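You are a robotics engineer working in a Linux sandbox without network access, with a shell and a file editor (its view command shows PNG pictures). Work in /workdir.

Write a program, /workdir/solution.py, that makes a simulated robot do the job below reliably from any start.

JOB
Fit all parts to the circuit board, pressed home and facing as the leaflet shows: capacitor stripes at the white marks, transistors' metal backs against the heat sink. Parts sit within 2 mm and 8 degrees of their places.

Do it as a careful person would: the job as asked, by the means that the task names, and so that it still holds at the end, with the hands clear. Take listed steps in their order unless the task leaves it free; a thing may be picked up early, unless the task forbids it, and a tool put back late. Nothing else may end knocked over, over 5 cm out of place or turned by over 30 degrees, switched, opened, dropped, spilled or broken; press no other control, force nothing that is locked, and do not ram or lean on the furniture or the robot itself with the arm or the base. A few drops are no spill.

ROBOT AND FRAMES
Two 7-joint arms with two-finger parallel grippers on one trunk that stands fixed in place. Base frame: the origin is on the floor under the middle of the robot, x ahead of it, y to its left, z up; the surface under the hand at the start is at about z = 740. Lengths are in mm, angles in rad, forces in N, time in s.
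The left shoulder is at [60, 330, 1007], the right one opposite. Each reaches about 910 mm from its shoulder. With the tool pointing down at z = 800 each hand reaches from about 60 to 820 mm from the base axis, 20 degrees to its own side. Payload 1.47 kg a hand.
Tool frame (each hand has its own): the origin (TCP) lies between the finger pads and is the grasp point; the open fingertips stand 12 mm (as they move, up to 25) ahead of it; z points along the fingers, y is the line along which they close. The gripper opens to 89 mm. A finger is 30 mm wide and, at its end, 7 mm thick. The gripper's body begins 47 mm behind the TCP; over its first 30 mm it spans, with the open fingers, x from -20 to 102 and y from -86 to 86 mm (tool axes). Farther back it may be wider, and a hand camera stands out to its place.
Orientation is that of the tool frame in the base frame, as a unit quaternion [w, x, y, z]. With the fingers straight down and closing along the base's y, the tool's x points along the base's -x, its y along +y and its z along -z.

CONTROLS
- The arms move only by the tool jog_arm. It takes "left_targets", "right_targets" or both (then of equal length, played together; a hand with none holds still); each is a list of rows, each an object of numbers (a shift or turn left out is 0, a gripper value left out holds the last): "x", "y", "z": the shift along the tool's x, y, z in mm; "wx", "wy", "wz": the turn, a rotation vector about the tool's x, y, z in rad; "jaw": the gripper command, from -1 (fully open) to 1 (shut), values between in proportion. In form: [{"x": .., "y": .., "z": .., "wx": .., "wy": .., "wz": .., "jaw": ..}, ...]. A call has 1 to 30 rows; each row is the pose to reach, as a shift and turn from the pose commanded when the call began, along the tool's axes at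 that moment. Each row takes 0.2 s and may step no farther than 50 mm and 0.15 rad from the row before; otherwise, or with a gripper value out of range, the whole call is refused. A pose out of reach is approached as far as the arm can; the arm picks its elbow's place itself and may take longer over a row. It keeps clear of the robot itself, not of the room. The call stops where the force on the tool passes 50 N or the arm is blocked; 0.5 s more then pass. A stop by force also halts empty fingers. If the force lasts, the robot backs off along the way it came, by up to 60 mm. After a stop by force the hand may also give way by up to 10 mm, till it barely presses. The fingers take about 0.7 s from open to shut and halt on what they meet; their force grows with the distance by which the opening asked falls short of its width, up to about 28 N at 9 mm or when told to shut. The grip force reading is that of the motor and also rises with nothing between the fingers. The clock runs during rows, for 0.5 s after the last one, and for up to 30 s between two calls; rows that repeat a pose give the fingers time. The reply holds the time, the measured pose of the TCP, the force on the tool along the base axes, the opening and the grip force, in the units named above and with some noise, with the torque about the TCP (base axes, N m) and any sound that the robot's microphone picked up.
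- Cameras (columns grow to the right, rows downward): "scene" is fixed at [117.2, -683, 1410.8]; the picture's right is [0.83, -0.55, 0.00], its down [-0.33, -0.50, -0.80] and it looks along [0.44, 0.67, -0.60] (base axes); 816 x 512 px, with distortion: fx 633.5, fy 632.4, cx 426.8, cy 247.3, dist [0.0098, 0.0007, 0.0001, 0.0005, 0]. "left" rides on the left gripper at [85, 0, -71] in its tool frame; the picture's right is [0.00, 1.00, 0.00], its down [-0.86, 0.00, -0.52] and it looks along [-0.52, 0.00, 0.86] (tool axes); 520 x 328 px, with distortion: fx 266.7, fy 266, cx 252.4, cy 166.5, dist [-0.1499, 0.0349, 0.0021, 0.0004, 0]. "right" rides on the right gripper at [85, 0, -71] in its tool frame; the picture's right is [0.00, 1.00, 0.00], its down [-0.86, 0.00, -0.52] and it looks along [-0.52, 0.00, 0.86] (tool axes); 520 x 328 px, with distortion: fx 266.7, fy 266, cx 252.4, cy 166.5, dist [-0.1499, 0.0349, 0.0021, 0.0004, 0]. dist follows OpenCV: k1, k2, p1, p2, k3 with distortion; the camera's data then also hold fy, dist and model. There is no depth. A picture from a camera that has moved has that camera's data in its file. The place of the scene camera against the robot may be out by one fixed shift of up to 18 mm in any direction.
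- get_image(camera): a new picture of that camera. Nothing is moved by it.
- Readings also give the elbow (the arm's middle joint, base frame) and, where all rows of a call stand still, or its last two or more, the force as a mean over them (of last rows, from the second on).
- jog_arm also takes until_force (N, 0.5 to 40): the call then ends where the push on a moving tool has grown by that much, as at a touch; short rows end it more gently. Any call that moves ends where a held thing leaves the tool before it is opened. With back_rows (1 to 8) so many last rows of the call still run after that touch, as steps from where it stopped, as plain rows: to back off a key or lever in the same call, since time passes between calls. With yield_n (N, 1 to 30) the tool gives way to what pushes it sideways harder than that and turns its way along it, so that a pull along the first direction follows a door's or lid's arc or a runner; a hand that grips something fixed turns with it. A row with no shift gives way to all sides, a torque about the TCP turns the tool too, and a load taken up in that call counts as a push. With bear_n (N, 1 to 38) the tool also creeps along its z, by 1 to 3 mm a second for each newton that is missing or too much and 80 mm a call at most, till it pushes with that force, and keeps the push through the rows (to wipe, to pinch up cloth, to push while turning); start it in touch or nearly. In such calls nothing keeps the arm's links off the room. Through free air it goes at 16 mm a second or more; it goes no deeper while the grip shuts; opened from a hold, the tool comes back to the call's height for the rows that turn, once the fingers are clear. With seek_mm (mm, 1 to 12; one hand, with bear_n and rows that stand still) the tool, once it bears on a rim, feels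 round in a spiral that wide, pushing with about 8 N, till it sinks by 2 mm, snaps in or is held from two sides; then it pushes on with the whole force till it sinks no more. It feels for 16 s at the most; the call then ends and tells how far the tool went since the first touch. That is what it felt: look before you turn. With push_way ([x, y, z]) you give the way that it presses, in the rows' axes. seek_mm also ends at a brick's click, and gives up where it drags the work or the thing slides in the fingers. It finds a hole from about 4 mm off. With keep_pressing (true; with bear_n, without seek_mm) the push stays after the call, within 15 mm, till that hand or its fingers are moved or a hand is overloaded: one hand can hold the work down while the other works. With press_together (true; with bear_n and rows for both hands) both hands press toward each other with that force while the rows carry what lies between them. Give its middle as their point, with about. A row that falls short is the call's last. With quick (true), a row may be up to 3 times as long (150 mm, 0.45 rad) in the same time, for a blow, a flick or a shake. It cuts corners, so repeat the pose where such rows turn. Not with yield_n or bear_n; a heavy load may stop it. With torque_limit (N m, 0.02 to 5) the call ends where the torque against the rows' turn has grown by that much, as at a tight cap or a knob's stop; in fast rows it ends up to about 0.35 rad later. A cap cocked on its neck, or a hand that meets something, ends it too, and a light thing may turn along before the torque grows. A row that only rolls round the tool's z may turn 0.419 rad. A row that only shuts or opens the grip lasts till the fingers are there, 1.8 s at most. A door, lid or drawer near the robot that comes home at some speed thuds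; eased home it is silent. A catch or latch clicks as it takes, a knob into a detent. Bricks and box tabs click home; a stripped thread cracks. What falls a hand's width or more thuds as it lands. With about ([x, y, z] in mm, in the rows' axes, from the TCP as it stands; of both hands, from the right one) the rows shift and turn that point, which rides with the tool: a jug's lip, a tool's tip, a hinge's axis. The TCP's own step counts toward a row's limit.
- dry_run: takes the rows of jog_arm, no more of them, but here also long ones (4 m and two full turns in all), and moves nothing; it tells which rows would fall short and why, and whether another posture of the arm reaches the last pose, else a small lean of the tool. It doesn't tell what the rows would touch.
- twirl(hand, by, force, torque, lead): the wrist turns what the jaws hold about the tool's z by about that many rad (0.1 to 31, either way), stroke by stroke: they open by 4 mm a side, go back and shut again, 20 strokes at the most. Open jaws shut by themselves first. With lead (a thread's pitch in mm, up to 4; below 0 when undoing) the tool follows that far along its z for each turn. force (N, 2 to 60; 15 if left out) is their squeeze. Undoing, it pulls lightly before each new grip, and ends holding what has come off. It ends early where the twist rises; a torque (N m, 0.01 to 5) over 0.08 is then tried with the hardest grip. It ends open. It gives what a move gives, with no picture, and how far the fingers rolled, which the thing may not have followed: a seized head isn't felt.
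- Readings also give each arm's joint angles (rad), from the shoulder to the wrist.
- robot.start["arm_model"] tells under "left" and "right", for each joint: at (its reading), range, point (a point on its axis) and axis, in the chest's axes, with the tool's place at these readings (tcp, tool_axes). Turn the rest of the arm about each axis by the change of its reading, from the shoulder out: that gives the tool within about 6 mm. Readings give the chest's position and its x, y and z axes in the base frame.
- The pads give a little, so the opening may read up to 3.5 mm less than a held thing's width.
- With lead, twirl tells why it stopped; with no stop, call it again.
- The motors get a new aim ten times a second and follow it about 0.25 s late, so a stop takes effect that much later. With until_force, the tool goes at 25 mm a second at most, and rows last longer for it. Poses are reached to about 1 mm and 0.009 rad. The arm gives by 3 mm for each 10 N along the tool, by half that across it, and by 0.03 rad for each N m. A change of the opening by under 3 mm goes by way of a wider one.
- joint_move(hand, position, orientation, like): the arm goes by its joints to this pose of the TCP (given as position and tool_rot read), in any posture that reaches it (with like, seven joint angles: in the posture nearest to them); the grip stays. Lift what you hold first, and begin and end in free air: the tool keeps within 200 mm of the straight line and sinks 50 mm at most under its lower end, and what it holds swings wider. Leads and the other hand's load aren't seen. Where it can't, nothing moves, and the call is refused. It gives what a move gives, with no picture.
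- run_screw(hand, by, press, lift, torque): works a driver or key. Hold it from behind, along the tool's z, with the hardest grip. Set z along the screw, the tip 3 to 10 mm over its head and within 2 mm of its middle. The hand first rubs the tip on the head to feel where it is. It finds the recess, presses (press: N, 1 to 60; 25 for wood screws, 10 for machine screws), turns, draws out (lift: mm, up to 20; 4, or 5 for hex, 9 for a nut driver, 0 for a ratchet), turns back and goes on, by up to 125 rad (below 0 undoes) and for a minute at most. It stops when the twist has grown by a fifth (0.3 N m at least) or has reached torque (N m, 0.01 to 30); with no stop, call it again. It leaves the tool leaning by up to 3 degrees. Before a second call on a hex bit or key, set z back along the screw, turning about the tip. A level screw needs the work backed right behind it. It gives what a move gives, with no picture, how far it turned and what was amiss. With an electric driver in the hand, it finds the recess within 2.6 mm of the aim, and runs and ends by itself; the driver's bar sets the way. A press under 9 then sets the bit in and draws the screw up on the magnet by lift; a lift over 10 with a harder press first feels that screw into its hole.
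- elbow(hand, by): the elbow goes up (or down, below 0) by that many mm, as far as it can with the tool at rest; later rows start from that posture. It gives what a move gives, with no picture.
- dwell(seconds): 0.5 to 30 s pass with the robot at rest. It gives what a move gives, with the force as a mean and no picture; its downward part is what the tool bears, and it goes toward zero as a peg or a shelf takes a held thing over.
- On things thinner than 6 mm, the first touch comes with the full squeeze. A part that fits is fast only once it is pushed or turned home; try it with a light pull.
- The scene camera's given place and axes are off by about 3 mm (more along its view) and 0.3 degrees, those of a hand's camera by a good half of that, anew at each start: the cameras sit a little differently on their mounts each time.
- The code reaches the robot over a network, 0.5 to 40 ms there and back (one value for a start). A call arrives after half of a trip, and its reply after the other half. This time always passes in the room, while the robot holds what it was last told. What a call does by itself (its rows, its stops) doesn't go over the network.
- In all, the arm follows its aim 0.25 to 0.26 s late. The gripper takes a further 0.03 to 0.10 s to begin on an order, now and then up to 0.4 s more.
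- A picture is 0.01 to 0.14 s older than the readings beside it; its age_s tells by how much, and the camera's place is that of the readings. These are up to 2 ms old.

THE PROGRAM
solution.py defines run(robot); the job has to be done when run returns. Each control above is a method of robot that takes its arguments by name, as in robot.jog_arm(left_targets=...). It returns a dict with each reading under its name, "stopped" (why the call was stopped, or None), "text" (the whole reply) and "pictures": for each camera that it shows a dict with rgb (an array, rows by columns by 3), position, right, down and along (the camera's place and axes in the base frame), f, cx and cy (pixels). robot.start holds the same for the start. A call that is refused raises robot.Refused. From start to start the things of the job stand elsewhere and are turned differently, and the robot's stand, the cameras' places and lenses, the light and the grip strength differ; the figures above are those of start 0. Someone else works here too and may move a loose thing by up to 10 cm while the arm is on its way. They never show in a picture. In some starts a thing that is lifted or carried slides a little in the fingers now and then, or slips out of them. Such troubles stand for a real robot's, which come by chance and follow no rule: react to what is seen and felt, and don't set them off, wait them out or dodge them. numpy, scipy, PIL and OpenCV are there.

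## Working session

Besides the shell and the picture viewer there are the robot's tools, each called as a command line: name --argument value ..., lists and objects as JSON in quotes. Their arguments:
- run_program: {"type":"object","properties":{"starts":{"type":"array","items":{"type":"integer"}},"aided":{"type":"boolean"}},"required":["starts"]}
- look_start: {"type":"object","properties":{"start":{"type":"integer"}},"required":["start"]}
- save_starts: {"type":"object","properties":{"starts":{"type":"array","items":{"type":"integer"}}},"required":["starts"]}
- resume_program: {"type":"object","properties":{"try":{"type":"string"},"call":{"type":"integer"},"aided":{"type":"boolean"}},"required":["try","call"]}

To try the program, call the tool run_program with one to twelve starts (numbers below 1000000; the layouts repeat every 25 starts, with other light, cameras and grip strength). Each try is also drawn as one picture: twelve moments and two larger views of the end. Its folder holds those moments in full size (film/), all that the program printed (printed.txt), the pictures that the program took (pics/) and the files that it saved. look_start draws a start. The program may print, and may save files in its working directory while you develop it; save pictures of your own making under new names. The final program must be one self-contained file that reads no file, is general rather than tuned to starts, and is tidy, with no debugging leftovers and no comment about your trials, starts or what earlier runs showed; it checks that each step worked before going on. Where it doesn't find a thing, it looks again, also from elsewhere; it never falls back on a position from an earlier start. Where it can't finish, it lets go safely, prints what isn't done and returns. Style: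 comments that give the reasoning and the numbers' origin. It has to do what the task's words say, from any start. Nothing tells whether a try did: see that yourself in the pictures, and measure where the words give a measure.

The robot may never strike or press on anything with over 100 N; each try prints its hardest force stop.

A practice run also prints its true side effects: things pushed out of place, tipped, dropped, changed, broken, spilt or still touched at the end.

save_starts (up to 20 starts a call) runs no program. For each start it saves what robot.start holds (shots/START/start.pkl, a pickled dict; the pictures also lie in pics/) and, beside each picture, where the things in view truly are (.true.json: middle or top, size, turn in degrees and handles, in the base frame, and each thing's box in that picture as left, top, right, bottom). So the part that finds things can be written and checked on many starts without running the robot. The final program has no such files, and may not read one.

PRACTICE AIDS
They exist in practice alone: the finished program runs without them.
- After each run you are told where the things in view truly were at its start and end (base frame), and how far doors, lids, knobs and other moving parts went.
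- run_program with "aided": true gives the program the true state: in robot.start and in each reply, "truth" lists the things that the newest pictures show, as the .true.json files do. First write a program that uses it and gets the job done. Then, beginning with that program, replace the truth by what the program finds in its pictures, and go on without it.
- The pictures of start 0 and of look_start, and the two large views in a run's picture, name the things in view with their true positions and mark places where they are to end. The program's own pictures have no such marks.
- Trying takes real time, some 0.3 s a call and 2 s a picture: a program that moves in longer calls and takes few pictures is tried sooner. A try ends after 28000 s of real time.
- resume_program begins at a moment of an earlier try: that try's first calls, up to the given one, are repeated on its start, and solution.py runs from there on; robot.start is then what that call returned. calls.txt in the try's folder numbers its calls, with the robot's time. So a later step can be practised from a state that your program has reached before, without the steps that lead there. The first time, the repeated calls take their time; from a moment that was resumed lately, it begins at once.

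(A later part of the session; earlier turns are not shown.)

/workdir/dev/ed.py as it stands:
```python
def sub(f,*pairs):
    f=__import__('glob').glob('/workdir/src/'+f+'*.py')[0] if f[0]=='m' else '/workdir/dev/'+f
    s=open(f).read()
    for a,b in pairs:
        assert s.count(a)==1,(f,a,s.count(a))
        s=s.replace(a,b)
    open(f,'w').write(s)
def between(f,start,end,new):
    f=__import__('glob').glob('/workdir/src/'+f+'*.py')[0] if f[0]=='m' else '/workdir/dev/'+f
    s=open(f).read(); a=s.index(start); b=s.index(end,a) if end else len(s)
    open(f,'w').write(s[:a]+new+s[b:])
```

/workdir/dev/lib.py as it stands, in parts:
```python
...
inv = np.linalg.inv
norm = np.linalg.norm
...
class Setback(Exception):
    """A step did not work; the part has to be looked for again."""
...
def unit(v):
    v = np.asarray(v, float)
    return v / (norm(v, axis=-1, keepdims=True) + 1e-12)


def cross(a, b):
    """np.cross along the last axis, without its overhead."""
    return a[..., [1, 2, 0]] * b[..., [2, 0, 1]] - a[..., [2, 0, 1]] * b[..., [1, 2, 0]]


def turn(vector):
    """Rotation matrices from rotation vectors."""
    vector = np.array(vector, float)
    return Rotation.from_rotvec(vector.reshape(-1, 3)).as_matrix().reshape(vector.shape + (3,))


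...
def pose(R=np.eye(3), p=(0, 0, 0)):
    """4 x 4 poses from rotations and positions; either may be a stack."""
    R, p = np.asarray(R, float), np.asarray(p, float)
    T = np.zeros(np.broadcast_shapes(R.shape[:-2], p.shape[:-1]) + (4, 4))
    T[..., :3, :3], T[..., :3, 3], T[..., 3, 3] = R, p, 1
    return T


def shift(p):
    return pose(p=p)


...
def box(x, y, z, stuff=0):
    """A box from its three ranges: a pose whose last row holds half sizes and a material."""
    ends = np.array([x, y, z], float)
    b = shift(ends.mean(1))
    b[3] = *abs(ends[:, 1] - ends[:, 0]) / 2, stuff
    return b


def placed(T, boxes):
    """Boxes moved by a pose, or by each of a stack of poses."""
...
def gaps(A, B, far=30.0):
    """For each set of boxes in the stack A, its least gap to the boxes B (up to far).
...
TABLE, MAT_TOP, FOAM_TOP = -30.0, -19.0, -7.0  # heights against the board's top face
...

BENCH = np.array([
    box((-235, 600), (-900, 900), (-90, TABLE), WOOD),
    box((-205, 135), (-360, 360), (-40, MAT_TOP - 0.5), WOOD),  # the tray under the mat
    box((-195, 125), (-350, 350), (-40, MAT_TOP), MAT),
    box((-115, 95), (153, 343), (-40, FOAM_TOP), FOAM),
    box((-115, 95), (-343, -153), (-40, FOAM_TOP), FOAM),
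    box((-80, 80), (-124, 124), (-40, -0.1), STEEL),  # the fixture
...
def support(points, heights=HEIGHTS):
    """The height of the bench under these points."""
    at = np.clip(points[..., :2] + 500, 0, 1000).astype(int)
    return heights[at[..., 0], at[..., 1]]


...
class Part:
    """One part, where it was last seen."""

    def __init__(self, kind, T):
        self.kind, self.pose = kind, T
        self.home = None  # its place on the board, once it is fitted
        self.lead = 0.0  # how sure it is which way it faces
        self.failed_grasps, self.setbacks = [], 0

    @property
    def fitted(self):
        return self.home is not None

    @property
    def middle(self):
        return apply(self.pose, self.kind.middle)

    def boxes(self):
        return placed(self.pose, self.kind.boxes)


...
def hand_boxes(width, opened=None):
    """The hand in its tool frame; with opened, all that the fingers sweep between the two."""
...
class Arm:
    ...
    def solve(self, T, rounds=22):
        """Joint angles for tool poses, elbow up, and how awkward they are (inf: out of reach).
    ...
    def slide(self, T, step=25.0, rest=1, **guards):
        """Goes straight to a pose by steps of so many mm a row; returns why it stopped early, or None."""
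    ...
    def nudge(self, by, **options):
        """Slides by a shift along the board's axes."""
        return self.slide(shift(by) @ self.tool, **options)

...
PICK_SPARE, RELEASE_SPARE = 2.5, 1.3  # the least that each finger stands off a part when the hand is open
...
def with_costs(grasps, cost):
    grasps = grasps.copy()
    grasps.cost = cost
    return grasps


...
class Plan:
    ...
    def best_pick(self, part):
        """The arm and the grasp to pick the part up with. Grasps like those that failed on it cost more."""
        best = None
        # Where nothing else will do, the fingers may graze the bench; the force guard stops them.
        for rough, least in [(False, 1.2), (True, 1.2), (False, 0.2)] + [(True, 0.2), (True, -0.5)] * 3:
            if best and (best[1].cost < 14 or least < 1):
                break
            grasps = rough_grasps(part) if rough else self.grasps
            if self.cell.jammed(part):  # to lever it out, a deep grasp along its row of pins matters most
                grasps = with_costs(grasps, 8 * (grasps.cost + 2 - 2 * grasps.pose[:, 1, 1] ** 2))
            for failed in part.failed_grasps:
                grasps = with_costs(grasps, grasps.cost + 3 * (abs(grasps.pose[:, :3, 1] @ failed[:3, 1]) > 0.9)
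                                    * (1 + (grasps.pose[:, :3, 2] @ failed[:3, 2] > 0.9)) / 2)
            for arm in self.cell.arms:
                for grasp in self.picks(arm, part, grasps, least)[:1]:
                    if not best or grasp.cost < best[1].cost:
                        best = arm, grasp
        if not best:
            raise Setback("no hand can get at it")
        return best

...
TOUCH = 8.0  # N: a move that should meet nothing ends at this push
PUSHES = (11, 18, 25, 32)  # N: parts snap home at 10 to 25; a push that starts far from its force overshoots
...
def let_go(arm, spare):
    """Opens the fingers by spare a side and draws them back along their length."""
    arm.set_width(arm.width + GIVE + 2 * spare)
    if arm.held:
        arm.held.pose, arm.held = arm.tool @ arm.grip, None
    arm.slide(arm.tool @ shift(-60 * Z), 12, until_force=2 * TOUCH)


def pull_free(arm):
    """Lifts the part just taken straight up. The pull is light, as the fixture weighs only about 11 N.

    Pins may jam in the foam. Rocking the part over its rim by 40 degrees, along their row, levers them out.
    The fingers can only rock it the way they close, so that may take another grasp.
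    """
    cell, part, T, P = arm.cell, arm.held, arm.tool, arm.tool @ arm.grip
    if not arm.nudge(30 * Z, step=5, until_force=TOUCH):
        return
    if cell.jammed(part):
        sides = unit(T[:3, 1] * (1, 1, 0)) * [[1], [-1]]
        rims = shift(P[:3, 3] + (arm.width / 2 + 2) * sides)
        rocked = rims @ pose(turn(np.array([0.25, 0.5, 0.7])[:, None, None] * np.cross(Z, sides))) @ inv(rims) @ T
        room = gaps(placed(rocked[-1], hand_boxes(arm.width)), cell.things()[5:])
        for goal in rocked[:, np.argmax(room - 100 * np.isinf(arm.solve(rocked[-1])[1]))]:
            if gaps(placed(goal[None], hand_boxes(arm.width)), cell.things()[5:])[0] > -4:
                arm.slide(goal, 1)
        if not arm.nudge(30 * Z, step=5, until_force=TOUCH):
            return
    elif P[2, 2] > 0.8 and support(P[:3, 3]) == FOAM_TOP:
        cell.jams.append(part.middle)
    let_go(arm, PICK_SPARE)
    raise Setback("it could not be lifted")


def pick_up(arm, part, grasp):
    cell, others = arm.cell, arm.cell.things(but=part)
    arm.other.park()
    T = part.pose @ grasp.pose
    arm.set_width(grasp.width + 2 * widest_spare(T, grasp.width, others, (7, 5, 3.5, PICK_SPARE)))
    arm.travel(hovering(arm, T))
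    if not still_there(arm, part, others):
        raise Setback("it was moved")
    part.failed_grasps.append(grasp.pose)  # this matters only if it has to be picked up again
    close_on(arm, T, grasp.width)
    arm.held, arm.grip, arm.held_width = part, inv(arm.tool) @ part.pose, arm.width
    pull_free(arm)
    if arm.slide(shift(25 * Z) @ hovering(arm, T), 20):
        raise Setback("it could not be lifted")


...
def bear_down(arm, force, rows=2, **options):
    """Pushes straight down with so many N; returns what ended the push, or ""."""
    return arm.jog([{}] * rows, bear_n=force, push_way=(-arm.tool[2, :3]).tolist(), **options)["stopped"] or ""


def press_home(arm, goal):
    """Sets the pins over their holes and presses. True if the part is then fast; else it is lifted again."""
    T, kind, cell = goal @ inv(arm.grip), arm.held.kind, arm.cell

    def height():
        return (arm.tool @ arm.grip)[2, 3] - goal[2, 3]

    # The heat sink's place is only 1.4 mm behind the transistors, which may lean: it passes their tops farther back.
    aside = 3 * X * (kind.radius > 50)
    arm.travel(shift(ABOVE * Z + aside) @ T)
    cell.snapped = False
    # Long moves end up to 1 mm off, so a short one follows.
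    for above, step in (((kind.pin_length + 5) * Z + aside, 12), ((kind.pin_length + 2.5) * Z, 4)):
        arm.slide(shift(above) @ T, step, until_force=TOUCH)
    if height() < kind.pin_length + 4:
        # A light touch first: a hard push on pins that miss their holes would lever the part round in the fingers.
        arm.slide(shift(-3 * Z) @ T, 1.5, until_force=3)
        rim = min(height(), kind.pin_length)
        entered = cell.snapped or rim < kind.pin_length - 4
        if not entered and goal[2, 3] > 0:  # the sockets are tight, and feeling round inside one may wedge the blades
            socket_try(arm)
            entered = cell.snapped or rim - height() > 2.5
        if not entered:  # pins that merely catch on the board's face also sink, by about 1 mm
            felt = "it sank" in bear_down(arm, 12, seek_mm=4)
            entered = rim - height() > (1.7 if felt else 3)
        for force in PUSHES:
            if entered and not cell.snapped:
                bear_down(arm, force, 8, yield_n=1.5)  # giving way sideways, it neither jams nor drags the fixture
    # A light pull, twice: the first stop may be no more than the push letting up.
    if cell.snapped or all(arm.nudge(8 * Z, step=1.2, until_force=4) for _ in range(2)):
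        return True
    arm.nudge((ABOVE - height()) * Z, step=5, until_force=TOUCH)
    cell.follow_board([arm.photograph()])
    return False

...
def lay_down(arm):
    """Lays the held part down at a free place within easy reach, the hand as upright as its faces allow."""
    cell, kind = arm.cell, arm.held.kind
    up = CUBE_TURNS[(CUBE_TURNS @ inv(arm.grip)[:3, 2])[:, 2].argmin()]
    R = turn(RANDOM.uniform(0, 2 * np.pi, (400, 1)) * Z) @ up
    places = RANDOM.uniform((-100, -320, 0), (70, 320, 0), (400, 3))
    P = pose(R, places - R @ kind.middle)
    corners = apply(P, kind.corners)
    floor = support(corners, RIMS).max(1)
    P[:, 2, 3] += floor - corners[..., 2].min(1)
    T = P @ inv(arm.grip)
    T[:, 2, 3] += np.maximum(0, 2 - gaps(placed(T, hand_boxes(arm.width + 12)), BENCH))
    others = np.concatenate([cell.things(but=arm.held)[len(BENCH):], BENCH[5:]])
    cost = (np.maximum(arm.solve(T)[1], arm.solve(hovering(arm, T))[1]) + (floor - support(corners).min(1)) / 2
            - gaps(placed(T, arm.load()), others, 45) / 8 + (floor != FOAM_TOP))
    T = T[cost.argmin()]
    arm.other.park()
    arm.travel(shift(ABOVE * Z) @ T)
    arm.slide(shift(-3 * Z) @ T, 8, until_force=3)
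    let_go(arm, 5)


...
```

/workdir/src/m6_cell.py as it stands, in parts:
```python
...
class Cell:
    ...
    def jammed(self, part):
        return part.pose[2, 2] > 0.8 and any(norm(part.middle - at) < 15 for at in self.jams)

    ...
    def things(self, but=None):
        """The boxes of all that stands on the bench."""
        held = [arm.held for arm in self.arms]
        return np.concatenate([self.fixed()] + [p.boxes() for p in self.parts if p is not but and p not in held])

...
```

```bash
cd /workdir; cp -r src /tmp/src_023; cat > /tmp/e1.py <<'EOF'
import sys; sys.path.insert(0,'/workdir/dev')
from ed import *
between('m8','def pull_free(arm):','def pick_up(','''def lever_out(arm):
    """Rocks a part whose pins are jammed in the foam over its rim by 40 degrees, and back 10 mm higher.

    The fingers can only rock it the way they close.
    """
    T, width, around = arm.tool, arm.width, arm.cell.things()[len(GROUND):]
    sides = unit(T[:3, 1] * (1, 1, 0)) * [[1], [-1]]
    rims = shift((T @ arm.grip)[:3, 3] + (width / 2 + 2) * sides)
    rocked = rims @ pose(turn(np.array([0.25, 0.5, 0.7])[:, None, None] * np.cross(Z, sides))) @ inv(rims) @ T
    room = gaps(placed(rocked.reshape(-1, 4, 4), hand_boxes(width)), around).reshape(3, 2)
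    side = np.argmax(room[-1] - 100 * np.isinf(arm.solve(rocked[-1])[1]))
    for goal, gap in zip(rocked[:, side], room[:, side]):
        if gap > -4 and arm.width < width + 6:  # fingers that are prised farther apart have lost their hold
            arm.slide(goal, 1)
    if arm.nudge(12 * Z, step=3, until_force=TOUCH):
        arm.slide(shift(10 * Z) @ T, 0.5, until_force=2 * TOUCH)


def pull_free(arm):
    """Lifts the part just taken straight up. The pull is light, as the fixture weighs only about 11 N."""
    cell, part = arm.cell, arm.held
    if not arm.nudge(30 * Z, step=5, until_force=TOUCH):
        return
    if cell.jammed(part):  # as that was known, the grasp was chosen for it
        lever_out(arm)
        if not arm.nudge(30 * Z, step=5, until_force=TOUCH):
            return
    elif part.upright and support(part.middle) == FOAM_TOP:
        cell.jams.append(part.middle)
    let_go(arm, PICK_SPARE)
    raise Setback("it could not be lifted")


''')
between('m8',"        if not entered and goal[2, 3] > 0:","        for force in PUSHES:\n            if entered",'''        # Blades that have found a socket's tight slots stop as if on its rim, and a wide spiral would wedge them.
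        # A plain push tells the two apart: it sinks them by over 1.5 mm, or not at all.
        if socket and not entered:
            bear_down(arm, 10, 12, yield_n=1.5)
            entered = cell.snapped or rim - height() > 1.2
        for spiral in (1.5, 4) if socket else (4,):
            if not entered:  # pins that merely catch on the board's face also sink, by about 1 mm
                felt = "it sank" in bear_down(arm, 12, seek_mm=spiral)
                entered = cell.snapped or rim - height() > (1.7 if felt else 3)
''')
sub('m8',("    T, kind, cell = goal @ inv(arm.grip), arm.held.kind, arm.cell\n","    T, kind, cell, socket = goal @ inv(arm.grip), arm.held.kind, arm.cell, goal[2, 3] > 0\n"),
 ("np.concatenate([cell.things(but=arm.held)[len(BENCH):], BENCH[5:]])","cell.things(but=arm.held)[len(GROUND):]"))
sub('m1',('''BENCH = np.array([
    box((-235, 600)''','''GROUND = np.array([
    box((-235, 600)'''),('''(-40, FOAM_TOP), FOAM),
    box((-80, 80)''','''(-40, FOAM_TOP), FOAM)])

BENCH = np.array([
    *GROUND,
    box((-80, 80)'''))
sub('m2',('''    def boxes(self):
        return placed(self.pose''','''    @property
    def upright(self):
        """Whether it leans by less than 50 degrees."""
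        return self.pose[2, 2] > 0.64

    def boxes(self):
        return placed(self.pose'''))
sub('m6',("return part.pose[2, 2] > 0.8 and any(norm(part.middle - at) < 15 for at in self.jams)","return part.upright and any(norm(part.middle - at) < 22 for at in self.jams)"))
sub('m7',('''            if self.cell.jammed(part):  # to lever it out, a deep grasp along its row of pins matters most
                grasps = with_costs(grasps, 8 * (grasps.cost + 2 - 2 * grasps.pose[:, 1, 1] ** 2))
''','''            if self.cell.jammed(part):  # it is best levered out by a deep grasp, half a rad off its row of pins
                off_row = np.arccos(np.minimum(1, abs(grasps.pose[:, 1, 1])))
                grasps = with_costs(grasps, 8 * (grasps.cost + 2 * (off_row - 0.5) ** 2))
'''))
EOF
python3 /tmp/e1.py; grep -n "BENCH\[" src/*.py; grep -n "len(BENCH)\|\[5:\]" src/*.py; cat src/m3*.py
```

```text
src/m1_bench.py:53:    for b in BENCH[1:]:


# ---------------------------------------------------------------- pictures

class Picture:
    """A hand camera's picture, with the hands as they stood when it was taken."""

    def __init__(self, shot, arm):
        self.arm, self.shot, self.rgb = arm, shot, shot["rgb"]
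        axes = Rotation.from_matrix(np.c_[shot["right"], shot["down"], shot["along"]])
        self.reported = pose(axes.as_matrix(), shot["position"])
        self.hands = np.concatenate([placed(arm.tool, hand_boxes(arm.width)[:FINGER_BOXES]),
                                     placed(arm.other.tool, hand_boxes(arm.other.width))])

    @property
    def eye(self):
        return inv(self.arm.base) @ self.reported @ self.arm.mount

    def project(self, points, eye=None):
        """Pixels of points, by OpenCV's lens model; far outside for what is out of view."""
        eye = self.eye if eye is None else eye
        c = (points - eye[:3, 3]) @ eye[:3, :3]
        depth = np.maximum(c[..., 2], 1e-3)
        x, y = c[..., 0] / depth, c[..., 1] / depth
        r = np.minimum(x * x + y * y, 3)
        s = self.shot
        k1, k2, p1, p2, k3 = s["dist"]
        g = 1 + r * (k1 + r * (k2 + r * k3))
        u = s["cx"] + s["f"] * (x * g + 2 * p1 * x * y + p2 * (r + 2 * x * x))
        v = s["cy"] + s["fy"] * (y * g + p1 * (r + 2 * y * y) + 2 * p2 * x * y)
        return np.where(r[..., None] < 3, np.stack([u, v], -1), -1000)

    def sample(self, points, how=cv2.INTER_CUBIC):
        """The colours at a grid of points, and which of the points are in the picture."""
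        at = self.project(points).astype(np.float32)
        inside = ((at > 1) & (at < np.array(self.rgb.shape[1::-1]) - 2)).all(-1)
        return cv2.remap(self.rgb, at, None, how, borderMode=cv2.BORDER_REPLICATE), inside

    def in_sight(self, points, boxes=()):
        """Which points are in the picture and hidden neither by a hand nor by these boxes."""
        flat, eye = points.reshape(-1, 3), self.eye[:3, 3]
        depth, _ = cast(eye, unit(flat - eye), [*self.hands, *boxes])
        at = self.project(flat)
        inside = ((at > 1) & (at < np.array(self.rgb.shape[1::-1]) - 2)).all(-1)
        return (inside & (depth > norm(flat - eye, axis=1))).reshape(points.shape[:-1])


def level_grid(centre, xs, ys):
    """Points of a level plane: rows go along y, columns along x."""
    return np.asarray(centre, float) + xs[None, :, None] * X + ys[:, None, None] * Y


def colour_features(rgb):
    """Log brightness, and the logs of red and blue against green, which shade leaves alone.

    The 10 grey levels added keep the grain of dark pixels from looking like colour.
    """
    log = np.log(np.asarray(rgb, np.float32) + 10)
    return np.stack([log.mean(-1), log[..., 0] - log[..., 1], log[..., 2] - log[..., 1]], -1)


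def rough_board_poses(picture):
    """Poses of the green patches that have the bare board's size, 130 x 210, nearest first."""
    xs, ys = np.arange(200, 1000, 2.0), np.arange(-500, 500, 2.0)
    rgb, inside = picture.sample(level_grid((0, 0, 0), xs, ys), cv2.INTER_LINEAR)
    f = colour_features(rgb)
    green = (inside & (f[..., 1] < -0.15) & (f[..., 2] < -0.04)).astype(np.uint8)
    green = cv2.morphologyEx(green, cv2.MORPH_CLOSE, np.ones((3, 3), np.uint8))
    green = cv2.morphologyEx(green, cv2.MORPH_OPEN, np.ones((3, 3), np.uint8))
    found = []
    for outline in cv2.findContours(green, cv2.RETR_EXTERNAL, cv2.CHAIN_APPROX_SIMPLE)[0]:
        (i, j), sides, degrees = cv2.minAreaRect(outline)
        if abs(2 * np.sort(sides) - [130, 210]).max() < 30:
            yaw = rad((degrees + 45) % 90 - 45)
            found.append(pose(turn(yaw * Z), (xs[0] + 2 * i, ys[0] + 2 * j, 0)))
    return sorted(found, key=lambda T: T[0, 3])


def ring_pattern_shift(picture, reach=16):
    """Where the pattern of all rings lies against its expected place, to half a mm."""
    steps = np.arange(-115, 115, 0.5)
    grey = picture.sample(level_grid((0, 0, 0), steps, steps))[0][..., ::2].mean(2).astype(np.uint8)
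    bright = np.clip(grey.astype(np.float32) - cv2.medianBlur(grey, 21), 0, 40)
    pattern = np.zeros_like(bright)
    for x, y, r in RINGS:
        d = np.hypot(steps[None] - x, steps[:, None] - y) / r
        pattern += np.select([d < 0.5, d < 1, d < 1.4], [-1, 1, -0.5]).astype(np.float32)
    m = 2 * reach
    i, j = cv2.minMaxLoc(cv2.matchTemplate(bright, pattern[m:-m, m:-m], cv2.TM_CCORR))[3]
    return np.array([i - m, j - m, 0]) / 2


def find_rings(picture, offset, reach):
    """Indices and pixels of the rings that are seen within reach of their expected places."""
    step, indices, pixels = 0.125, [], []
    for k in np.flatnonzero(picture.in_sight(RING_POINTS + offset)):
        r, centre = RINGS[k, 2], RING_POINTS[k] + offset
        near, wide = np.arange(-r - 0.5, r + 0.51, step), np.arange(-r - 0.5 - reach, r + 0.51 + reach, step)
        d = np.hypot(*np.meshgrid(near, near))
        ring = cv2.GaussianBlur((0.25 + 0.75 * (d < r) - (d < r / 2)).astype(np.float32), (0, 0), 0.3 / step)
        grey = picture.sample(level_grid(centre, wide, wide))[0][..., ::2].mean(2, dtype=np.float32)
        match = cv2.matchTemplate(grey, ring, cv2.TM_CCOEFF_NORMED)
        _, best, _, (i, j) = cv2.minMaxLoc(match)
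        if best > 0.65 and 0 < min(i, j) and max(i, j) < len(match) - 1:
            di, dj = ((a - c) / (2 * (a + c - 2 * best) - 1e-9)
                      for a, _, c in (match[j, i - 1:i + 2], match[j - 1:j + 2, i]))
            indices.append(k)
            pixels.append(picture.project(centre + np.array([i + di, j + dj, 0]) * step - reach * (X + Y)))
    return np.array(indices, int), np.array(pixels).reshape(-1, 2)


def calibrate(arm, pictures):
    """Fits the camera's place on its mount and the board's pose to the rings in the pictures.

    Returns the number of pictures that agree with the result. Angles are scaled by the
    200 mm viewing distance, so that all ten unknowns are in mm. A roll of the camera looks
    much like a turn of the board; by the task it is under 0.2 degrees, so it is held small.
    """
    base, stiffness = arm.base, np.repeat([0.05, 0.4, 2.0], [4, 3, 3])

    def poses(x):
        return base @ pose(turn(x[3] / 200 * Z), x[:3]), pose(turn(x[7:] / 200), x[4:7])

    def errors(x):
        b, m = poses(x)
        return [p.project(RING_POINTS[k], inv(b) @ p.reported @ m) - at for p, k, at in seen]

    def residuals(x):
        return np.r_[np.concatenate(errors(x)).ravel() * weights, stiffness * x]

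    x, seen = np.zeros(10), []
    for reach in (2.0, 1.5):
        seen = [(p, *find_rings(p, ring_pattern_shift(p) if reach == 2 else 0, reach)) for p in pictures]
        seen = [s for s in seen if len(s[1]) >= 6]
        if not seen:
            return 0
        weights = 1.0
        for _ in range(4):
            x = gauss_newton(residuals, x, 2)
            weights = 1 / np.hypot(1, np.concatenate(errors(x)).ravel() / 0.5)
        arm.set_frames(*poses(x))
    return sum(np.median(norm(e, axis=1)) < 0.8 for e in errors(x))


def board_print(pictures, boxes):
    """The board's print, tracks and rings from straight above, two pixels a mm; 0 where these boxes hide them."""
    grid = level_grid((0, 0, 0), np.arange(-96, 96.1, 0.5), np.arange(-140, 140.1, 0.5))
    total = np.zeros(grid.shape[:2], np.float32)
    for picture in pictures:
        grey = colour_features(picture.sample(grid)[0])[..., 0]
        seen = cv2.erode(np.float32(picture.in_sight(grid[::4, ::4] + 0.5 * Z, boxes)), np.ones((3, 3), np.uint8))
        total += np.clip(grey - cv2.GaussianBlur(grey, (0, 0), 2.5), -0.15, 0.15) * cv2.resize(seen, total.shape[::-1])
    return total


def board_movement(before, now):
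    """How the board has moved between two such views (by up to 20 mm and 5 degrees), and their correlation."""
    best, (rows, columns), reach = (np.eye(4), 0.0), before.shape, 40
    for degrees in np.arange(-5, 5.1, 0.25):
        turned = cv2.warpAffine(before, cv2.getRotationMatrix2D((columns // 2, rows // 2), -degrees, 1), (columns, rows))
        match = cv2.matchTemplate(now, turned[reach:-reach, reach:-reach], cv2.TM_CCORR_NORMED)
        _, value, _, (i, j) = cv2.minMaxLoc(match)
        if value > best[1]:
            best = pose(turn(rad(degrees) * Z), np.array([i - reach, j - reach, 0]) / 2), value
    return best


def find_leaflet(pictures):
    """The pose of the leaflet's foot: pale paper just inside its outline, wood just outside."""
    foot, side = np.linspace(-200, 200, 21), np.linspace(15, 120, 8)
    inner = [(0, y, 5) for y in foot] + [(0, s * 205, z) for s in (1, -1) for z in side]
    outer = [(0, y, -6) for y in foot] + [(0, s * 217, z) for s in (1, -1) for z in side]
    points = np.array(inner + outer) @ LEAFLET_LEAN.T
    signs = np.repeat([1.0, -1.0], len(inner))
    maps = []
    for p in pictures:
        f = colour_features(cv2.blur(p.rgb, (3, 3)))
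        paper = np.clip((0.3 - abs(f[..., 1]) - abs(f[..., 2])) / 0.1, -1, 1)
        maps.append(paper * (f[..., 0] > np.median(f[..., 0]) - 0.6))  # the dark fingers say nothing

    def poses(x):
        return pose(turn(x[:, 2:] / 200 * Z), np.c_[x[:, :2], np.full(len(x), TABLE)])

    def score(x):
        at = apply(poses(x), points)
        return sum(cv2.remap(m, p.project(at).astype(np.float32), None, cv2.INTER_LINEAR) @ signs
                   for p, m in zip(pictures, maps))

    x = RANDOM.uniform((140, -300, -70), (400, 300, 70), (4000, 3))
    for spread in (25, 12, 6, 3, 1.5):
        best = x[np.argsort(-score(x))[:30]]
        x = np.r_[best, np.repeat(best, 15, 0) + RANDOM.normal(0, spread, (450, 3)) * (0.5, 2, 0.7)]
    scores = score(x)
    return poses(x)[scores.argmax()], scores.max() / len(points)


def colour_balance(pictures):
    """How a camera's colours are off, from the pink foam pads, which are large and plain."""
    steps = np.arange(-80, 81, 10.0)
    points = np.concatenate([level_grid(pad, steps, steps) for pad in FOAM_PADS])
    pink = np.concatenate([p.sample(points)[0][p.in_sight(points)] for p in pictures])
    return np.median(colour_features(pink), 0) - (5.05, 0.34, 0.05)
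```

```bash
cd /workdir; cat src/m4*.py
```

```text
# ---------------------------------------------------------------- fitting models to pictures

# How each material looks, fitted to pictures of parts in known poses; all in hundredths.
# First how often it shows fine bright detail. Then its colours in light, in shade and where
# it mirrors the bench, each as: share, the three colour features, the spread in brightness
# and the spread in the other two.
COLOURS = {
    UNKNOWN: (30, "60 480 3 -3 50 10, 40 440 0 -10 80 70"),
    FINGER: (10, "100 370 2 0 35 8"),
    WOOD: (4, "86 465 19 -30 25 5, 12 404 20 -29 41 6, 2 375 29 -43 32 7"),
    MAT: (4, "95 462 -20 13 24 4, 4 384 -19 13 27 6, 1 421 9 6 55 12"),
    FOAM: (4, "93 493 35 5 23 4, 6 410 35 5 27 6, 1 406 5 10 38 9"),
    PCB: (16, "47 425 -76 -47 20 8, 31 438 -52 -38 24 8, 22 482 -22 -21 33 10"),
    STEEL: (4, "88 499 0 -2 34 5, 7 456 -12 8 27 6, 5 425 -31 -21 44 16"),
    BLACK: (19, "61 386 3 -3 46 8, 16 402 30 3 56 6, 10 362 21 -17 48 21, 8 376 -38 -33 48 15, 5 390 -17 12 46 5"),
    METAL: (40, "42 458 36 2 24 4, 28 471 -3 -9 42 9, 15 429 -31 -29 40 9, 10 406 -59 -43 29 10, 5 478 20 0 24 6"),
    WHITE: (29, "76 503 1 1 29 6, 17 439 4 -7 32 19, 7 452 -6 21 31 9"),
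    BLUE: (17, "35 417 -23 54 22 9, 30 408 -1 37 38 13, 23 444 6 12 43 16, 12 359 -65 36 37 28"),
    GREEN: (21, "46 441 -69 -50 29 8, 33 435 -46 -36 47 10, 11 436 -23 -21 47 14, 10 368 -73 -50 27 14"),
    RED: (11, "37 409 94 11 36 6, 27 410 77 7 35 7, 20 420 55 1 51 9, 16 459 31 -3 47 11"),
    YELLOW: (21, "40 472 15 -113 26 9, 25 463 15 -77 39 10, 22 472 9 -30 54 14, 13 423 17 -150 42 13"),
    ORANGE: (16, "44 454 57 -63 21 8, 24 445 46 -38 39 9, 21 423 61 -91 35 11, 11 467 23 -11 50 12"),
    COPPER: (61, "56 435 31 -67 31 15, 35 375 48 -67 37 21, 9 413 18 -17 43 17"),
    GOLD: (9, "58 461 25 -84 23 5, 15 457 21 -67 34 7, 14 441 34 -48 28 19, 9 393 19 -98 26 24, 4 527 7 -46 19 11"),
    FINS: (76, "37 444 23 -63 33 8, 24 392 33 -90 32 12, 22 350 42 -127 26 16, 17 441 24 -39 49 17"),
    PRINT: (89, "94 452 1 -3 44 4, 6 403 4 -6 45 14"),
    PIN: (51, "53 470 2 -4 49 7, 28 467 12 -12 28 11, 13 435 -1 -17 33 24, 6 397 -12 -8 41 32"),
    GILT: (77, "55 448 28 -21 27 7, 26 408 59 -11 28 13, 18 394 21 -10 35 11"),
}
DETAIL = np.float32([COLOURS[stuff][0] / 100 for stuff in sorted(COLOURS)])
COLOUR_LOW, COLOUR_STEP, COLOUR_BINS = np.array([2.3, -1.6, -2.4]), np.array([0.15, 0.05, 0.05]), (23, 68, 76)


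def colour_tables():
    """For each material, how likely each bin of colour features is."""
    f = COLOUR_LOW + COLOUR_STEP * (np.indices(COLOUR_BINS).reshape(3, -1).T + 0.5)
    tables = np.zeros((len(COLOURS), len(f)), np.float32)
    for stuff, (_, rows) in COLOURS.items():
        for share, *mean, shade, hue in np.array([row.split() for row in rows.split(",")], float) / 100:
            tables[stuff] += share / (shade * hue ** 2) * np.exp(-(((f - mean) / (shade, hue, hue)) ** 2).sum(1) / 2)
    return tables


LIKELIHOOD = colour_tables()


class View:
    """A picture round one place, as an ideal camera aimed at it would see it.

    boxes are the known things, which hide a part or are its background. Poses are reckoned
    in frame; for a part in the fingers that is the holder's tool frame.
    """

    def __init__(self, picture, centre, radius, boxes, frame=np.eye(4), zoom=1.25, other_arm=False):
        eye = picture.eye
        place, distance = eye[:3, 3], norm(centre - eye[:3, 3])
        camera = pose(facing(centre - place, eye[:3, 0]), place)
        self.camera = inv(frame) @ camera
        self.drift = frame[:3, :3].T * other_arm  # how an error between the arms' frames would move it
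        self.focal = zoom * picture.shot["f"]
        self.half = int(self.focal * min(1.0, radius / distance))
        rays = self.rays()
        slant, rays = np.float32(rays[..., 2]), np.float32(rays @ camera[:3, :3].T)
        rgb, inside = picture.sample(place + rays)
        self.rgb = cv2.GaussianBlur(np.float32(rgb), (0, 0), 0.6)
        self.features = colour_features(rgb) - picture.arm.balance
        bins = ((self.features - COLOUR_LOW) / COLOUR_STEP).astype(int)
        self.bins = np.ravel_multi_index(bins.reshape(-1, 3).T, COLOUR_BINS, mode="clip")
        # Bright detail under 4.5 mm wide: print, fins and pins. Steps between plain areas don't count.
        size = 2 * int(2.25 * self.focal / distance + 0.5) + 1
        fine = cv2.morphologyEx(cv2.GaussianBlur(np.float32(self.features[..., 0]), (0, 0), 0.6),
                                cv2.MORPH_TOPHAT, np.ones((size, size), np.uint8))
        self.detail = np.clip(cv2.dilate(fine, np.ones((3, 3), np.uint8)).ravel() / 0.2 - 0.5, 0, 1)
        # One ray serves four pixels, to save time.
        reach, stuff = (a.reshape(self.half + 1, -1).repeat(2, 0).repeat(2, 1)[1:, 1:]
                        for a in cast(place, rays[::2, ::2].reshape(-1, 3), [*picture.hands, *boxes]))
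        self.depth, self.stuff = reach * slant * inside, stuff.ravel()
        self.nearest = cv2.erode(self.depth, np.ones((5, 5), np.uint8))
        # The sides and feet of the bench's steps lie in deep shade, so black means nothing there.
        points = (place + rays * reach[..., None]).reshape(-1, 3)
        crevice = support(points, RIMS) > points[:, 2] + 1
        self.background = (0.75 * self.likelihood(self.stuff) + crevice * self.likelihood(BLACK) + 0.002
                           + 0.25 * self.likelihood(np.c_[[UNKNOWN, WOOD, MAT, FOAM]]).mean(0))
        self.cache = {}

    def rays(self):
        """Each pixel's line of sight, in the camera's axes."""
        steps = np.arange(-self.half, self.half + 1) / self.focal
        return unit(level_grid(Z, steps, steps))

    def likelihood(self, stuff):
        return LIKELIHOOD[stuff, self.bins] * (1 - DETAIL[stuff] + (2 * DETAIL[stuff] - 1) * self.detail)

    def evidence(self, kind):
        """Per material and pixel, the log odds of the part against the background (about -3 to 3)."""
        if kind not in self.cache:
            own = self.likelihood(np.c_[kind.materials])
            self.cache = {kind: np.float32(np.log(own / (self.background + 0.05 * own.sum(0)) + 0.04))}
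        return self.cache[kind]

    def project(self, points, T):
        """Columns, rows and depths of a part's points, for a pose or a stack of poses."""
        M = np.float32(inv(self.camera) @ T)
        c = M[..., :3, :3] @ np.float32(points.T) + M[..., :3, 3:]
        scale = self.focal / np.maximum(c[..., 2, :], 1)
        return c[..., 0, :] * scale + self.half, c[..., 1, :] * scale + self.half, c[..., 2, :]

    def pixel(self, u, v):
        size = 2 * self.half + 1
        return np.clip(v + 0.5, 0, size - 1).astype(np.int32) * size + np.clip(u + 0.5, 0, size - 1).astype(np.int32)

    def eye_from(self, T):
        """The camera's place in the part's frame."""
        return ((self.camera[:3, 3] - T[..., :3, 3])[..., None, :] @ T[..., :3, :3])[..., 0, :]


def quick_scores(kind, T, views):
    """For a stack of poses, the colour evidence summed over the area that the part would cover."""
    total = np.zeros(len(T))
    for view, k in itertools.product(views, range(0, len(T), 400)):
        some = T[k:k + 400]
        u, v, depth = view.project(kind.points[kind.few], some)
        at = view.pixel(u, v)
        odds = view.evidence(kind).ravel()[at + kind.layers[kind.few] * view.depth.size]
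        areas = kind.few_areas[((view.eye_from(some) - kind.middle) @ AROUND.T).argmax(1)]
        total[k:k + 400] += (odds * areas * (depth < view.depth.ravel()[at] + 3)).sum(1)
    return total / len(views)


def jiggle(kind, T, by_mm, by_rad):
    """The poses, each shifted and turned about the part's middle at random."""
    middle = apply(T, kind.middle)
    spin = RANDOM.normal(0, by_rad, middle.shape)
    spin[:, [0, 2]] *= min(1, 25 / kind.radius)  # a long part's ends would swing far
    R = T[:, :3, :3] @ turn(spin)
    return pose(R, middle + RANDOM.normal(0, by_mm, middle.shape) - R @ kind.middle)


def climb(kind, T, score, schedule):
    """Improves each pose by random steps; schedule rows are (poses kept, step in mm, step in rad)."""
    value = score(T)
    for keep, by_mm, by_rad in schedule:
        order = np.argsort(-value)[:keep]
        T, value = T[order], value[order]
        trial = jiggle(kind, np.repeat(T, 16, 0), by_mm, by_rad).reshape(len(T), 16, 4, 4)
        values = score(trial.reshape(-1, 4, 4)).reshape(len(T), 16)
        better = np.flatnonzero(values.max(1) > value)
        T[better], value[better] = trial[better, values[better].argmax(1)], values[better].max(1)
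    return T[np.argsort(-value)]


def difference(kind, A, B):
    """How far the part's corners lie apart at most between two poses that look different."""
    return min(norm(apply(A, kind.corners) - apply(B @ W, kind.corners), axis=1).max() for W in kind.ways)


def visible_edges(kind, T, view):
    """The rows of kind.edges that show in a view: outlines, and creases of over 20 degrees."""
    eye = view.eye_from(T)
    e = kind.edges
    to = eye - e[:, :3]
    a, b = (to * e[:, 6:9]).sum(1) > 0, (to * e[:, 9:12]).sum(1) > 0
    e = e[(a != b) | (a & b & ((e[:, 6:9] * e[:, 9:12]).sum(1) < 0.94))]
    u, v, depth = view.project(e[:, :3], T)
    e = e[depth < view.nearest.ravel()[view.pixel(u, v)] + 2.5]
    return e[~kind.hidden(e[:, :3], eye)]


def match_edges(edges, T, view, reach):
    """Looks across each edge for a step in colour within reach pixels.

    Returns the points, the way across, how far that way the step lies (mm), how clear it
    is (0 to 1) and the size of a pixel there.
    """
    points = apply(T, edges[:, :3])
    across = unit(np.cross(edges[:, 3:6] @ T[:3, :3].T, points - view.camera[:3, 3]))
    flat = (across @ view.camera[:3, :3])[:, :2]
    n = unit(flat)
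    d, line = np.arange(-reach - 1.5, reach + 1.51, 0.5), 0
    for along in (-0.68, 0.68, 0):  # on the heat sink these lie a third of a fin apart, which evens the fins out
        u, v, depth = view.project(edges[:, :3] + along * edges[:, 3:6] * edges[:, 12:], T)
        line += cv2.remap(view.rgb, np.float32(u[:, None] + d * n[:, :1]), np.float32(v[:, None] + d * n[:, 1:]),
                          cv2.INTER_LINEAR, borderMode=cv2.BORDER_REPLICATE) / 3
    step = norm(line[:, 4:] - line[:, :-4], axis=2)
    contrast = (step / (norm(line[:, 4:] + line[:, :-4], axis=2) / 2 + 60))[:, 1:-1]
    before, here, after = step[:, :-2], step[:, 1:-1], step[:, 2:]
    offset = d[3:-3] + 0.25 * (after - before) / np.maximum(2 * here - before - after, 1e-6)
    clear = contrast ** 2 / (contrast ** 2 + 0.1 ** 2) * (here >= before) * (here > after)
    k = np.arange(len(edges)), (clear * np.exp(-(d[3:-3] / reach) ** 2)).argmax(1)
    size = depth / view.focal * norm(flat, axis=1)
    return points, across, np.clip(offset[k], -reach - 1, reach + 1) * size, clear[k], size


def refine(kind, T, views, reaches=(4, 3, 3, 2, 2, 2), prior=None):
    """Moves a pose till the model's edges lie on the pictures' edges.

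    The unknowns are a shift, a turn about the middle, and an offset between the arms' frames,
    which is seen where the holder has turned between pictures. prior(T) may add weighted
    errors that should be 0. Returns the pose and the views, moved by that offset.
    """
    views, drift = [copy.copy(v) for v in views], np.zeros(3)
    for k, reach in enumerate(reaches):
        if k % 3 == 0:
            edges = [visible_edges(kind, T, v) for v in views]
        middle = apply(T, kind.middle)

        def moved(x):
            return shift(middle + x[:3]) @ pose(turn(x[3:6])) @ shift(-middle) @ T

        H = np.diag([0.3] * 3 + [30.0] * 3 + [1.0] * 3)  # damping; the arms' frames agree to about 1 mm
        g = np.r_[np.zeros(6), -drift]
        for view, e in zip(views, edges):
            if len(e):
                points, across, miss, clear, size = match_edges(e, T, view, reach)
                J = np.c_[across, np.cross(points - middle, across), -across @ view.drift]
                w = 1.5 * e[:, 12] * clear / (1 + (miss / (0.4 * reach * size)) ** 2)
                H += J.T @ (J * w[:, None])
                g += J.T @ (w * miss)
        if prior:
            r = prior(T)
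            J = np.array([(prior(moved(1e-4 * e)) - r) / 1e-4 for e in np.eye(9)]).T
            H, g = H + J.T @ J, g - J.T @ r
        x = np.linalg.solve(H, g)
        T, drift = moved(x), drift + x[6:]
        for view in views:
            view.camera = shift(view.drift @ x[6:]) @ view.camera
    return T, views


class Fit:
    """A pose and how well the pictures bear it out.

    colour: the mean log odds over the area in sight. outline: the share of edges that are found.
    quality: over 1 for a part that is there. Black is common in shade, so it is never strong evidence.
    """

    def __init__(self, kind, T, views):
        self.pose, self.views = T, views
        odds, area, found, length = np.zeros((4, len(views)))
        for i, view in enumerate(views):
            eye = view.eye_from(T)
            w = kind.areas * (unit(eye - kind.points) * kind.normals).sum(1)
            u, v, depth = view.project(kind.points, T)
            at = view.pixel(u, v)
            k = np.flatnonzero((w > 0) & (depth < view.depth.ravel()[at] + 1.5))
            k = k[~kind.hidden(kind.points[k], eye)]
            odds[i], area[i] = view.evidence(kind)[kind.layers[k], at[k]] @ w[k], w[k].sum()
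            e = visible_edges(kind, T, view)
            if len(e):
                _, _, miss, clear, size = match_edges(e, T, view, 2)
                found[i], length[i] = e[:, 12] @ (clear * np.exp(-(miss / size / 1.3) ** 2)), e[:, 12].sum()
        self.colours = odds / (area + 20)
        self.colour, self.outline = odds.sum() / (area.sum() + 20), found.sum() / (length.sum() + 10)
        self.quality = self.outline / 0.35 - 0.6 * max(0, (0.6 if kind.stuff == BLACK else 1.3) - self.colour)
        self.score = (odds.sum() + 4 * (found.sum() - 0.3 * length.sum())) / len(views)


SURE = 80.0  # a pose that leads its lookalikes by this score is beyond doubt


def best_fit(kind, T, views, seeds, doubt, prior=None):
    """The best pose near one of these, or one of its lookalikes; it also tells its lead over the others.

    seeds are poses that are likely as they stand. doubt(T) tells how unlikely poses are of
    themselves, as a share of the part's area.
    """
    fits = []

    def score(S):
        return quick_scores(kind, S, views) - kind.areas.sum() * doubt(S)

    def judge(S, views):
        fit = Fit(kind, S, views)
        fit.score -= kind.areas.sum() * doubt(S[None])[0]
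        return fit

    def consider(poses, count):
        starts = []
        for S in poses:
            if len(starts) < count and all(difference(kind, S, other) > 3 for other in starts + [f.pose for f in fits]):
                starts.append(S)
        fits.extend(judge(*refine(kind, S, views, prior=prior)) for S in starts)
        return max(fits, key=lambda f: f.score)

    T = np.concatenate([T, np.reshape(list(seeds) * 3, (-1, 4, 4))])
    consider(climb(kind, T, score, [(60, 3, 0.2), (40, 2.5, 0.15), (30, 2, 0.12), (20, 1.5, 0.1),
                                    (16, 1, 0.07), (12, 1, 0.06), (8, 0.7, 0.04)]), 4)
    best = consider(seeds, len(seeds))
    best = consider(climb(kind, best.pose @ kind.lookalikes, score, [(24, 1, 0.05), (12, 0.7, 0.04)]), 3)
    # Turned about where it is, the body scores the same, so that pins and marks alone decide.
    alike = best.pose @ kind.lookalikes
    fits += [judge(S, best.views) for S in alike[np.argsort(-score(alike))[:5]]]
    fits.append(judge(*refine(kind, max(fits, key=lambda f: f.score).pose, views, prior=prior)))
    best = max(fits, key=lambda f: f.score)
    best.lead = min([best.score - f.score for f in fits if difference(kind, f.pose, best.pose) > 8] + [np.inf])
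    return best


def fit_on_bench(kind, centre, views, spread, seeds=()):
    """Fits a part that rests on the bench near centre."""
    outer = kind.points[kind.few[::3]]

    def doubt(T):
        # Nothing floats, and nothing sinks in but pins, into the foam or the board.
        points = apply(T, outer)
        floor = support(points)
        over = points[..., 2] - floor
        sunk = np.where((outer[:, 2] < 0) & (floor > MAT_TOP), 0, -over).max(1)
        return 0.05 * np.maximum(sunk - 2, 0) + 0.01 * np.maximum(over.min(1) - 3, 0)

    # Most parts rest on a face; some lean on an edge of the tray or of a foam pad.
    level = (turn(rad(np.arange(0, 90, 10))[:, None] * Z)[:, None] @ CUBE_TURNS).reshape(-1, 3, 3)
    R = np.r_[level, level, level, Rotation.random(600, RANDOM).as_matrix()]
    if kind.radius > 50:  # the heat sink does not stand on end
        R = np.tile(R[abs(R[:, 2, 1]) < 0.3], (3, 1, 1))
    return best_fit(kind, jiggle(kind, pose(R, centre - R @ kind.middle), spread, 0.05), views, seeds, doubt)


def colour_votes(kinds, pictures, boxes):
    """Places above the bench, and for each kind how clearly the pictures show each of its looks there."""
    grid = level_grid((0, 0, 0), np.arange(-220, 320, 4.0), np.arange(-540, 540, 4.0)).reshape(-1, 3)
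    grid = np.concatenate([grid + (support(grid) + height)[:, None] * Z for height in (4, 11, 18, 24)])
    totals, count = [np.zeros((len(kind.looks), len(grid))) for kind in kinds], 3  # a few pictures may agree by chance
    for picture in pictures:
        view = View(picture, apply(picture.eye, 300 * Z), np.inf, boxes, zoom=0.9)
        u, v, depth = view.project(grid, np.eye(4))
        at = view.pixel(u, v)
        weight = (1 < depth) * (depth < view.nearest.ravel()[at] + 3) * (330 / np.maximum(depth, 330)) ** 3
        count = count + weight
        # The fingers, the leaflet's drawings and the room have all sorts of colours.
        gaudy = np.isin(view.stuff, (UNKNOWN, FINGER, WHITE))
        for total, kind in zip(totals, kinds):
            size = int(view.focal / 300 * kind.boxes[0, 3, :3].prod() ** (1 / 3))  # the part's core, from 300 mm
            for row, odds in zip(total, np.where(gaudy, -1.5, view.evidence(kind)[kind.looks])):
                # No picture votes against a place: it may show the part edge on, or from its other side.
                row += weight * np.maximum(0.5 + cv2.blur(odds.reshape(view.depth.shape), (size, size)).ravel()[at], 0)
    return grid, [total / count for total in totals]


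def best_views(pictures, place, radius, boxes, count=4):
    """Views of a place from those pictures that show it largest and from the most different sides."""
    pictures = [p for p in pictures if p.in_sight(place + 12 * AROUND[100::10], boxes).mean() > 0.6]
    rays = np.array([place - p.eye[:3, 3] for p in pictures]).reshape(-1, 3)
    chosen = spread_out(unit(rays), norm(rays, axis=1) / 80, count, enough=0.6)
    return [View(pictures[k], place, radius, boxes) for k in sorted(set(chosen))]


def locate(kind, place, pictures, boxes, spread=3.0, seeds=()):
    """The best fit of a part that rests near a place, or None where no picture shows the place."""
    fit = None
    for _ in range(3):
        views = best_views(pictures, place, kind.radius + 14 + 2 * spread, boxes)
        if not views:
            break
        fit = fit_on_bench(kind, place, views, spread, seeds)
        moved, place, seeds = norm(apply(fit.pose, kind.middle) - place), apply(fit.pose, kind.middle), [fit.pose]
        # The views may have cut the part off; and the right colour with a poor outline asks for a wider search.
        if fit.colour < -0.5 or moved < 12 and (fit.outline > 0.4 or fit.colour < 0):
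            break
        spread = max(spread, 6)
    return fit


def find_parts(wanted, pictures, boxes, least=0.8, blanks=()):
    """Yields parts in pictures of the bench, up to as many as wanted gives for each kind.

    boxes are the known things, blanks places that needn't be tried, least the quality asked for.
    The kinds that are hardest to mistake go first; what they cover is then accounted for.
    """
    found = []

    def known():
        return np.concatenate([boxes] + [part.boxes() for part in found])

    def is_free(kind, T):
        """Whether a part could be there, beside the known things, whose boxes are on the large side."""
        cores = np.array([kind.boxes[:1], kind.boxes[:1]])
        cores[1, 0, 3, :3] = 0
        return (gaps(placed(T, cores), known()) > (-10, 0.5)).all()

    def fits(kind, grid, looks):
        """Fits at the places with the most votes; those that leave some doubt come last."""
        doubtful, tried = [], list(blanks)
        for votes in looks:
            # Shadows and gaps draw votes for black, and now and then pass for a small black part.
            rank, (tries, sure) = votes.copy(), (22, 1.45) if kind.stuff == BLACK else (9, 1.2)
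            while tries > 0:
                near = np.flatnonzero(votes > 0.1)
                for place in tried:
                    near = near[norm(grid[near] - place, axis=1) > 16]
                for part in found:
                    off = abs(apply(inv(part.pose), grid[near]) - part.kind.middle) - part.kind.boxes[0, 3, :3]
                    near = near[off.max(1) > 4]
                if not len(near):
                    break
                tried.append(grid[near[rank[near].argmax()]])
                fit = locate(kind, tried[-1], pictures, known(), kind.radius / 5)
                tries -= 1 if fit else 0.25
                if fit and fit.quality > sure and len(fit.views) > 1:
                    yield fit
                elif fit and fit.quality > least:
                    doubtful.append(fit)
                else:  # false votes come in crowds, as from the shadows between fitted parts
                    rank[norm(grid - tried[-1], axis=1) < 90] *= 0.85
        yield from sorted(doubtful, key=lambda f: -f.quality * len(f.views) ** 0.3)

    for colours in ((FINS, BLUE, GREEN), (YELLOW, ORANGE, RED, COPPER), (BLACK,)):
        kinds = sorted((k for k in wanted if wanted[k] and k.stuff in colours),
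                       key=lambda k: (colours.index(k.stuff), -k.radius))
        grid, votes = colour_votes(kinds, pictures if kinds else [], known())
        for kind, own in zip(kinds, votes):
            for fit in itertools.islice((f for f in fits(kind, grid, own) if is_free(kind, f.pose)), wanted[kind]):
                found.append(Part(kind, fit.pose))
                yield found[-1]
```

```bash
cd /workdir; for f in src/m*.py; do awk -v f=$f 'length>120{print f":"NR": "$0}' $f; done; python3 -m pyflakes --version 2>&1 | head -1; python3 -m pylint --version 2>&1 | head -1
```

```text
src/m2_parts.py:101:         self.points, self.normals, self.areas, self.layers = rows[:, :3], rows[:, 3:6], rows[:, 6], rows[:, 7].astype(int)
src/m2_parts.py:103:         self.areas *= np.clip((np.bincount(self.layers, self.areas) / self.areas.sum()) ** -0.5 / 2.5, 1, 5)[self.layers]
src/m2_parts.py:144:     prisms = [block(*body, BLACK), block((2, 2.6), (-6.8, 6.8), (4.7, 24.3), METAL)] + pins((-5.45, 0, 5.45), 8.5, 0.6, 1.2, 3.5)
src/m2_parts.py:176:     text = [block((0.8, 4.6), (-7.5, 7.5), (24, 24.55), PRINT, False), block((-4.6, -0.8), (-10.5, 10.5), (24, 24.55), PRINT, False)]
src/m2_parts.py:178:                 [hold(0, *body), hold(1, *body), hold(2, (-9, 8), (-8, 8), (-9.5, 24.5), 4)], [(-2, -82, 10.5)], CUBE_TURNS)
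src/m2_parts.py:185:     ring = [placed(pose(turn(rad(a) * X), 15.7 * Z), box((-6.5, 6.5), (-13, 13), (-6.2, 6.2))[None])[0] for a in (0, 60, 120)]
src/m2_parts.py:193:     prisms = ([Prism([(0, -7), (11, -7), (18, -4), (18, 7), (0, 7)], 1, (-13, 13), GREEN)] + pins((-6.5, 6.5), 6, 1.2, 1.2)
src/m2_parts.py:196:     holds = [hold(0, (-7, 7), (-13, 13), (0, 11)), hold(1, (-6, 7), (-13, 13), (0, 18)), hold(2, (-1, 1), (-7, 7), (-6, 19), 5)]
src/m2_parts.py:214:     pads = [block((-1.1, -0.5), about(y, 4.4), about(z, 2.4), GILT, False) for y in (-12.7, 12.7) for z in (8.2, 13, 17.8, 22.6)]
src/m3_picture.py:160:         turned = cv2.warpAffine(before, cv2.getRotationMatrix2D((columns // 2, rows // 2), -degrees, 1), (columns, rows))
src/m6_cell.py:82:                     behind = placed(shift((170, 0, TABLE)) @ pose(LEAFLET_LEAN), box((0, 200), (-630, 630), (0, 310))[None])
src/m6_cell.py:103:         for x, y in ((-130, 70), (-130, 230), (-120, 400), (20, 420), (-10, 300), (0, 170), (150, 70), (160, 230), (150, 390)):
src/m6_cell.py:106:             for k in spread_out(views, cost - 3 * views[:, 2] ** 2 + RANDOM.normal(0, scatter / 60, len(T)), 1, taken[-2:], 0.6):
src/m6_cell.py:168:                 if p is not part and not p.fitted and norm(p.middle - part.middle) < p.kind.radius + part.kind.radius + 30:
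src/m7_plan.py:59:                 s * (half + PAD_HALF - covered) for covered in (7, 10, 14, 19) if covered < 2 * half - 3 for s in (1, -1)]
src/m7_plan.py:60:             for side, depth in itertools.product(sides, {*np.minimum([5.5, 7, 9, 12, 16, 21], deep + 4), deep - 1.6, deep - 2.3}):
src/m7_plan.py:115:     most_lean, spare, before = (62, PICK_SPARE, hovering(arm, T)) if picking else (48, RELEASE_SPARE, shift(ABOVE * Z) @ T)
src/m8_job.py:115:         room = gaps(viewer.body(p, V, hand_boxes(OPEN)), np.concatenate([obstacles, holder.body(q[i:i + 1], T[i:i + 1], swept)[0]]))
src/m8_job.py:146:         return 0.03 * np.maximum(miss - 3, 0) + (np.clip(lead, 5, SURE) * turned + 3 * lead * flipped) / kind.areas.sum()
src/m8_job.py:300:     if not arm.slide(shift(6 * Z) @ T[k], 12, until_force=TOUCH) and arm.slide(shift(-6 * Z) @ T[k], 1.5, until_force=3):
src/m8_job.py:397:             in_holes = difference(kind, shift(np.clip(home[2, 3] - part.pose[2, 3], -kind.pin_length + 2, 0) * Z) @ part.pose, home) < 5
python3.13: No module named pyflakes
python3.13: No module named pylint
```

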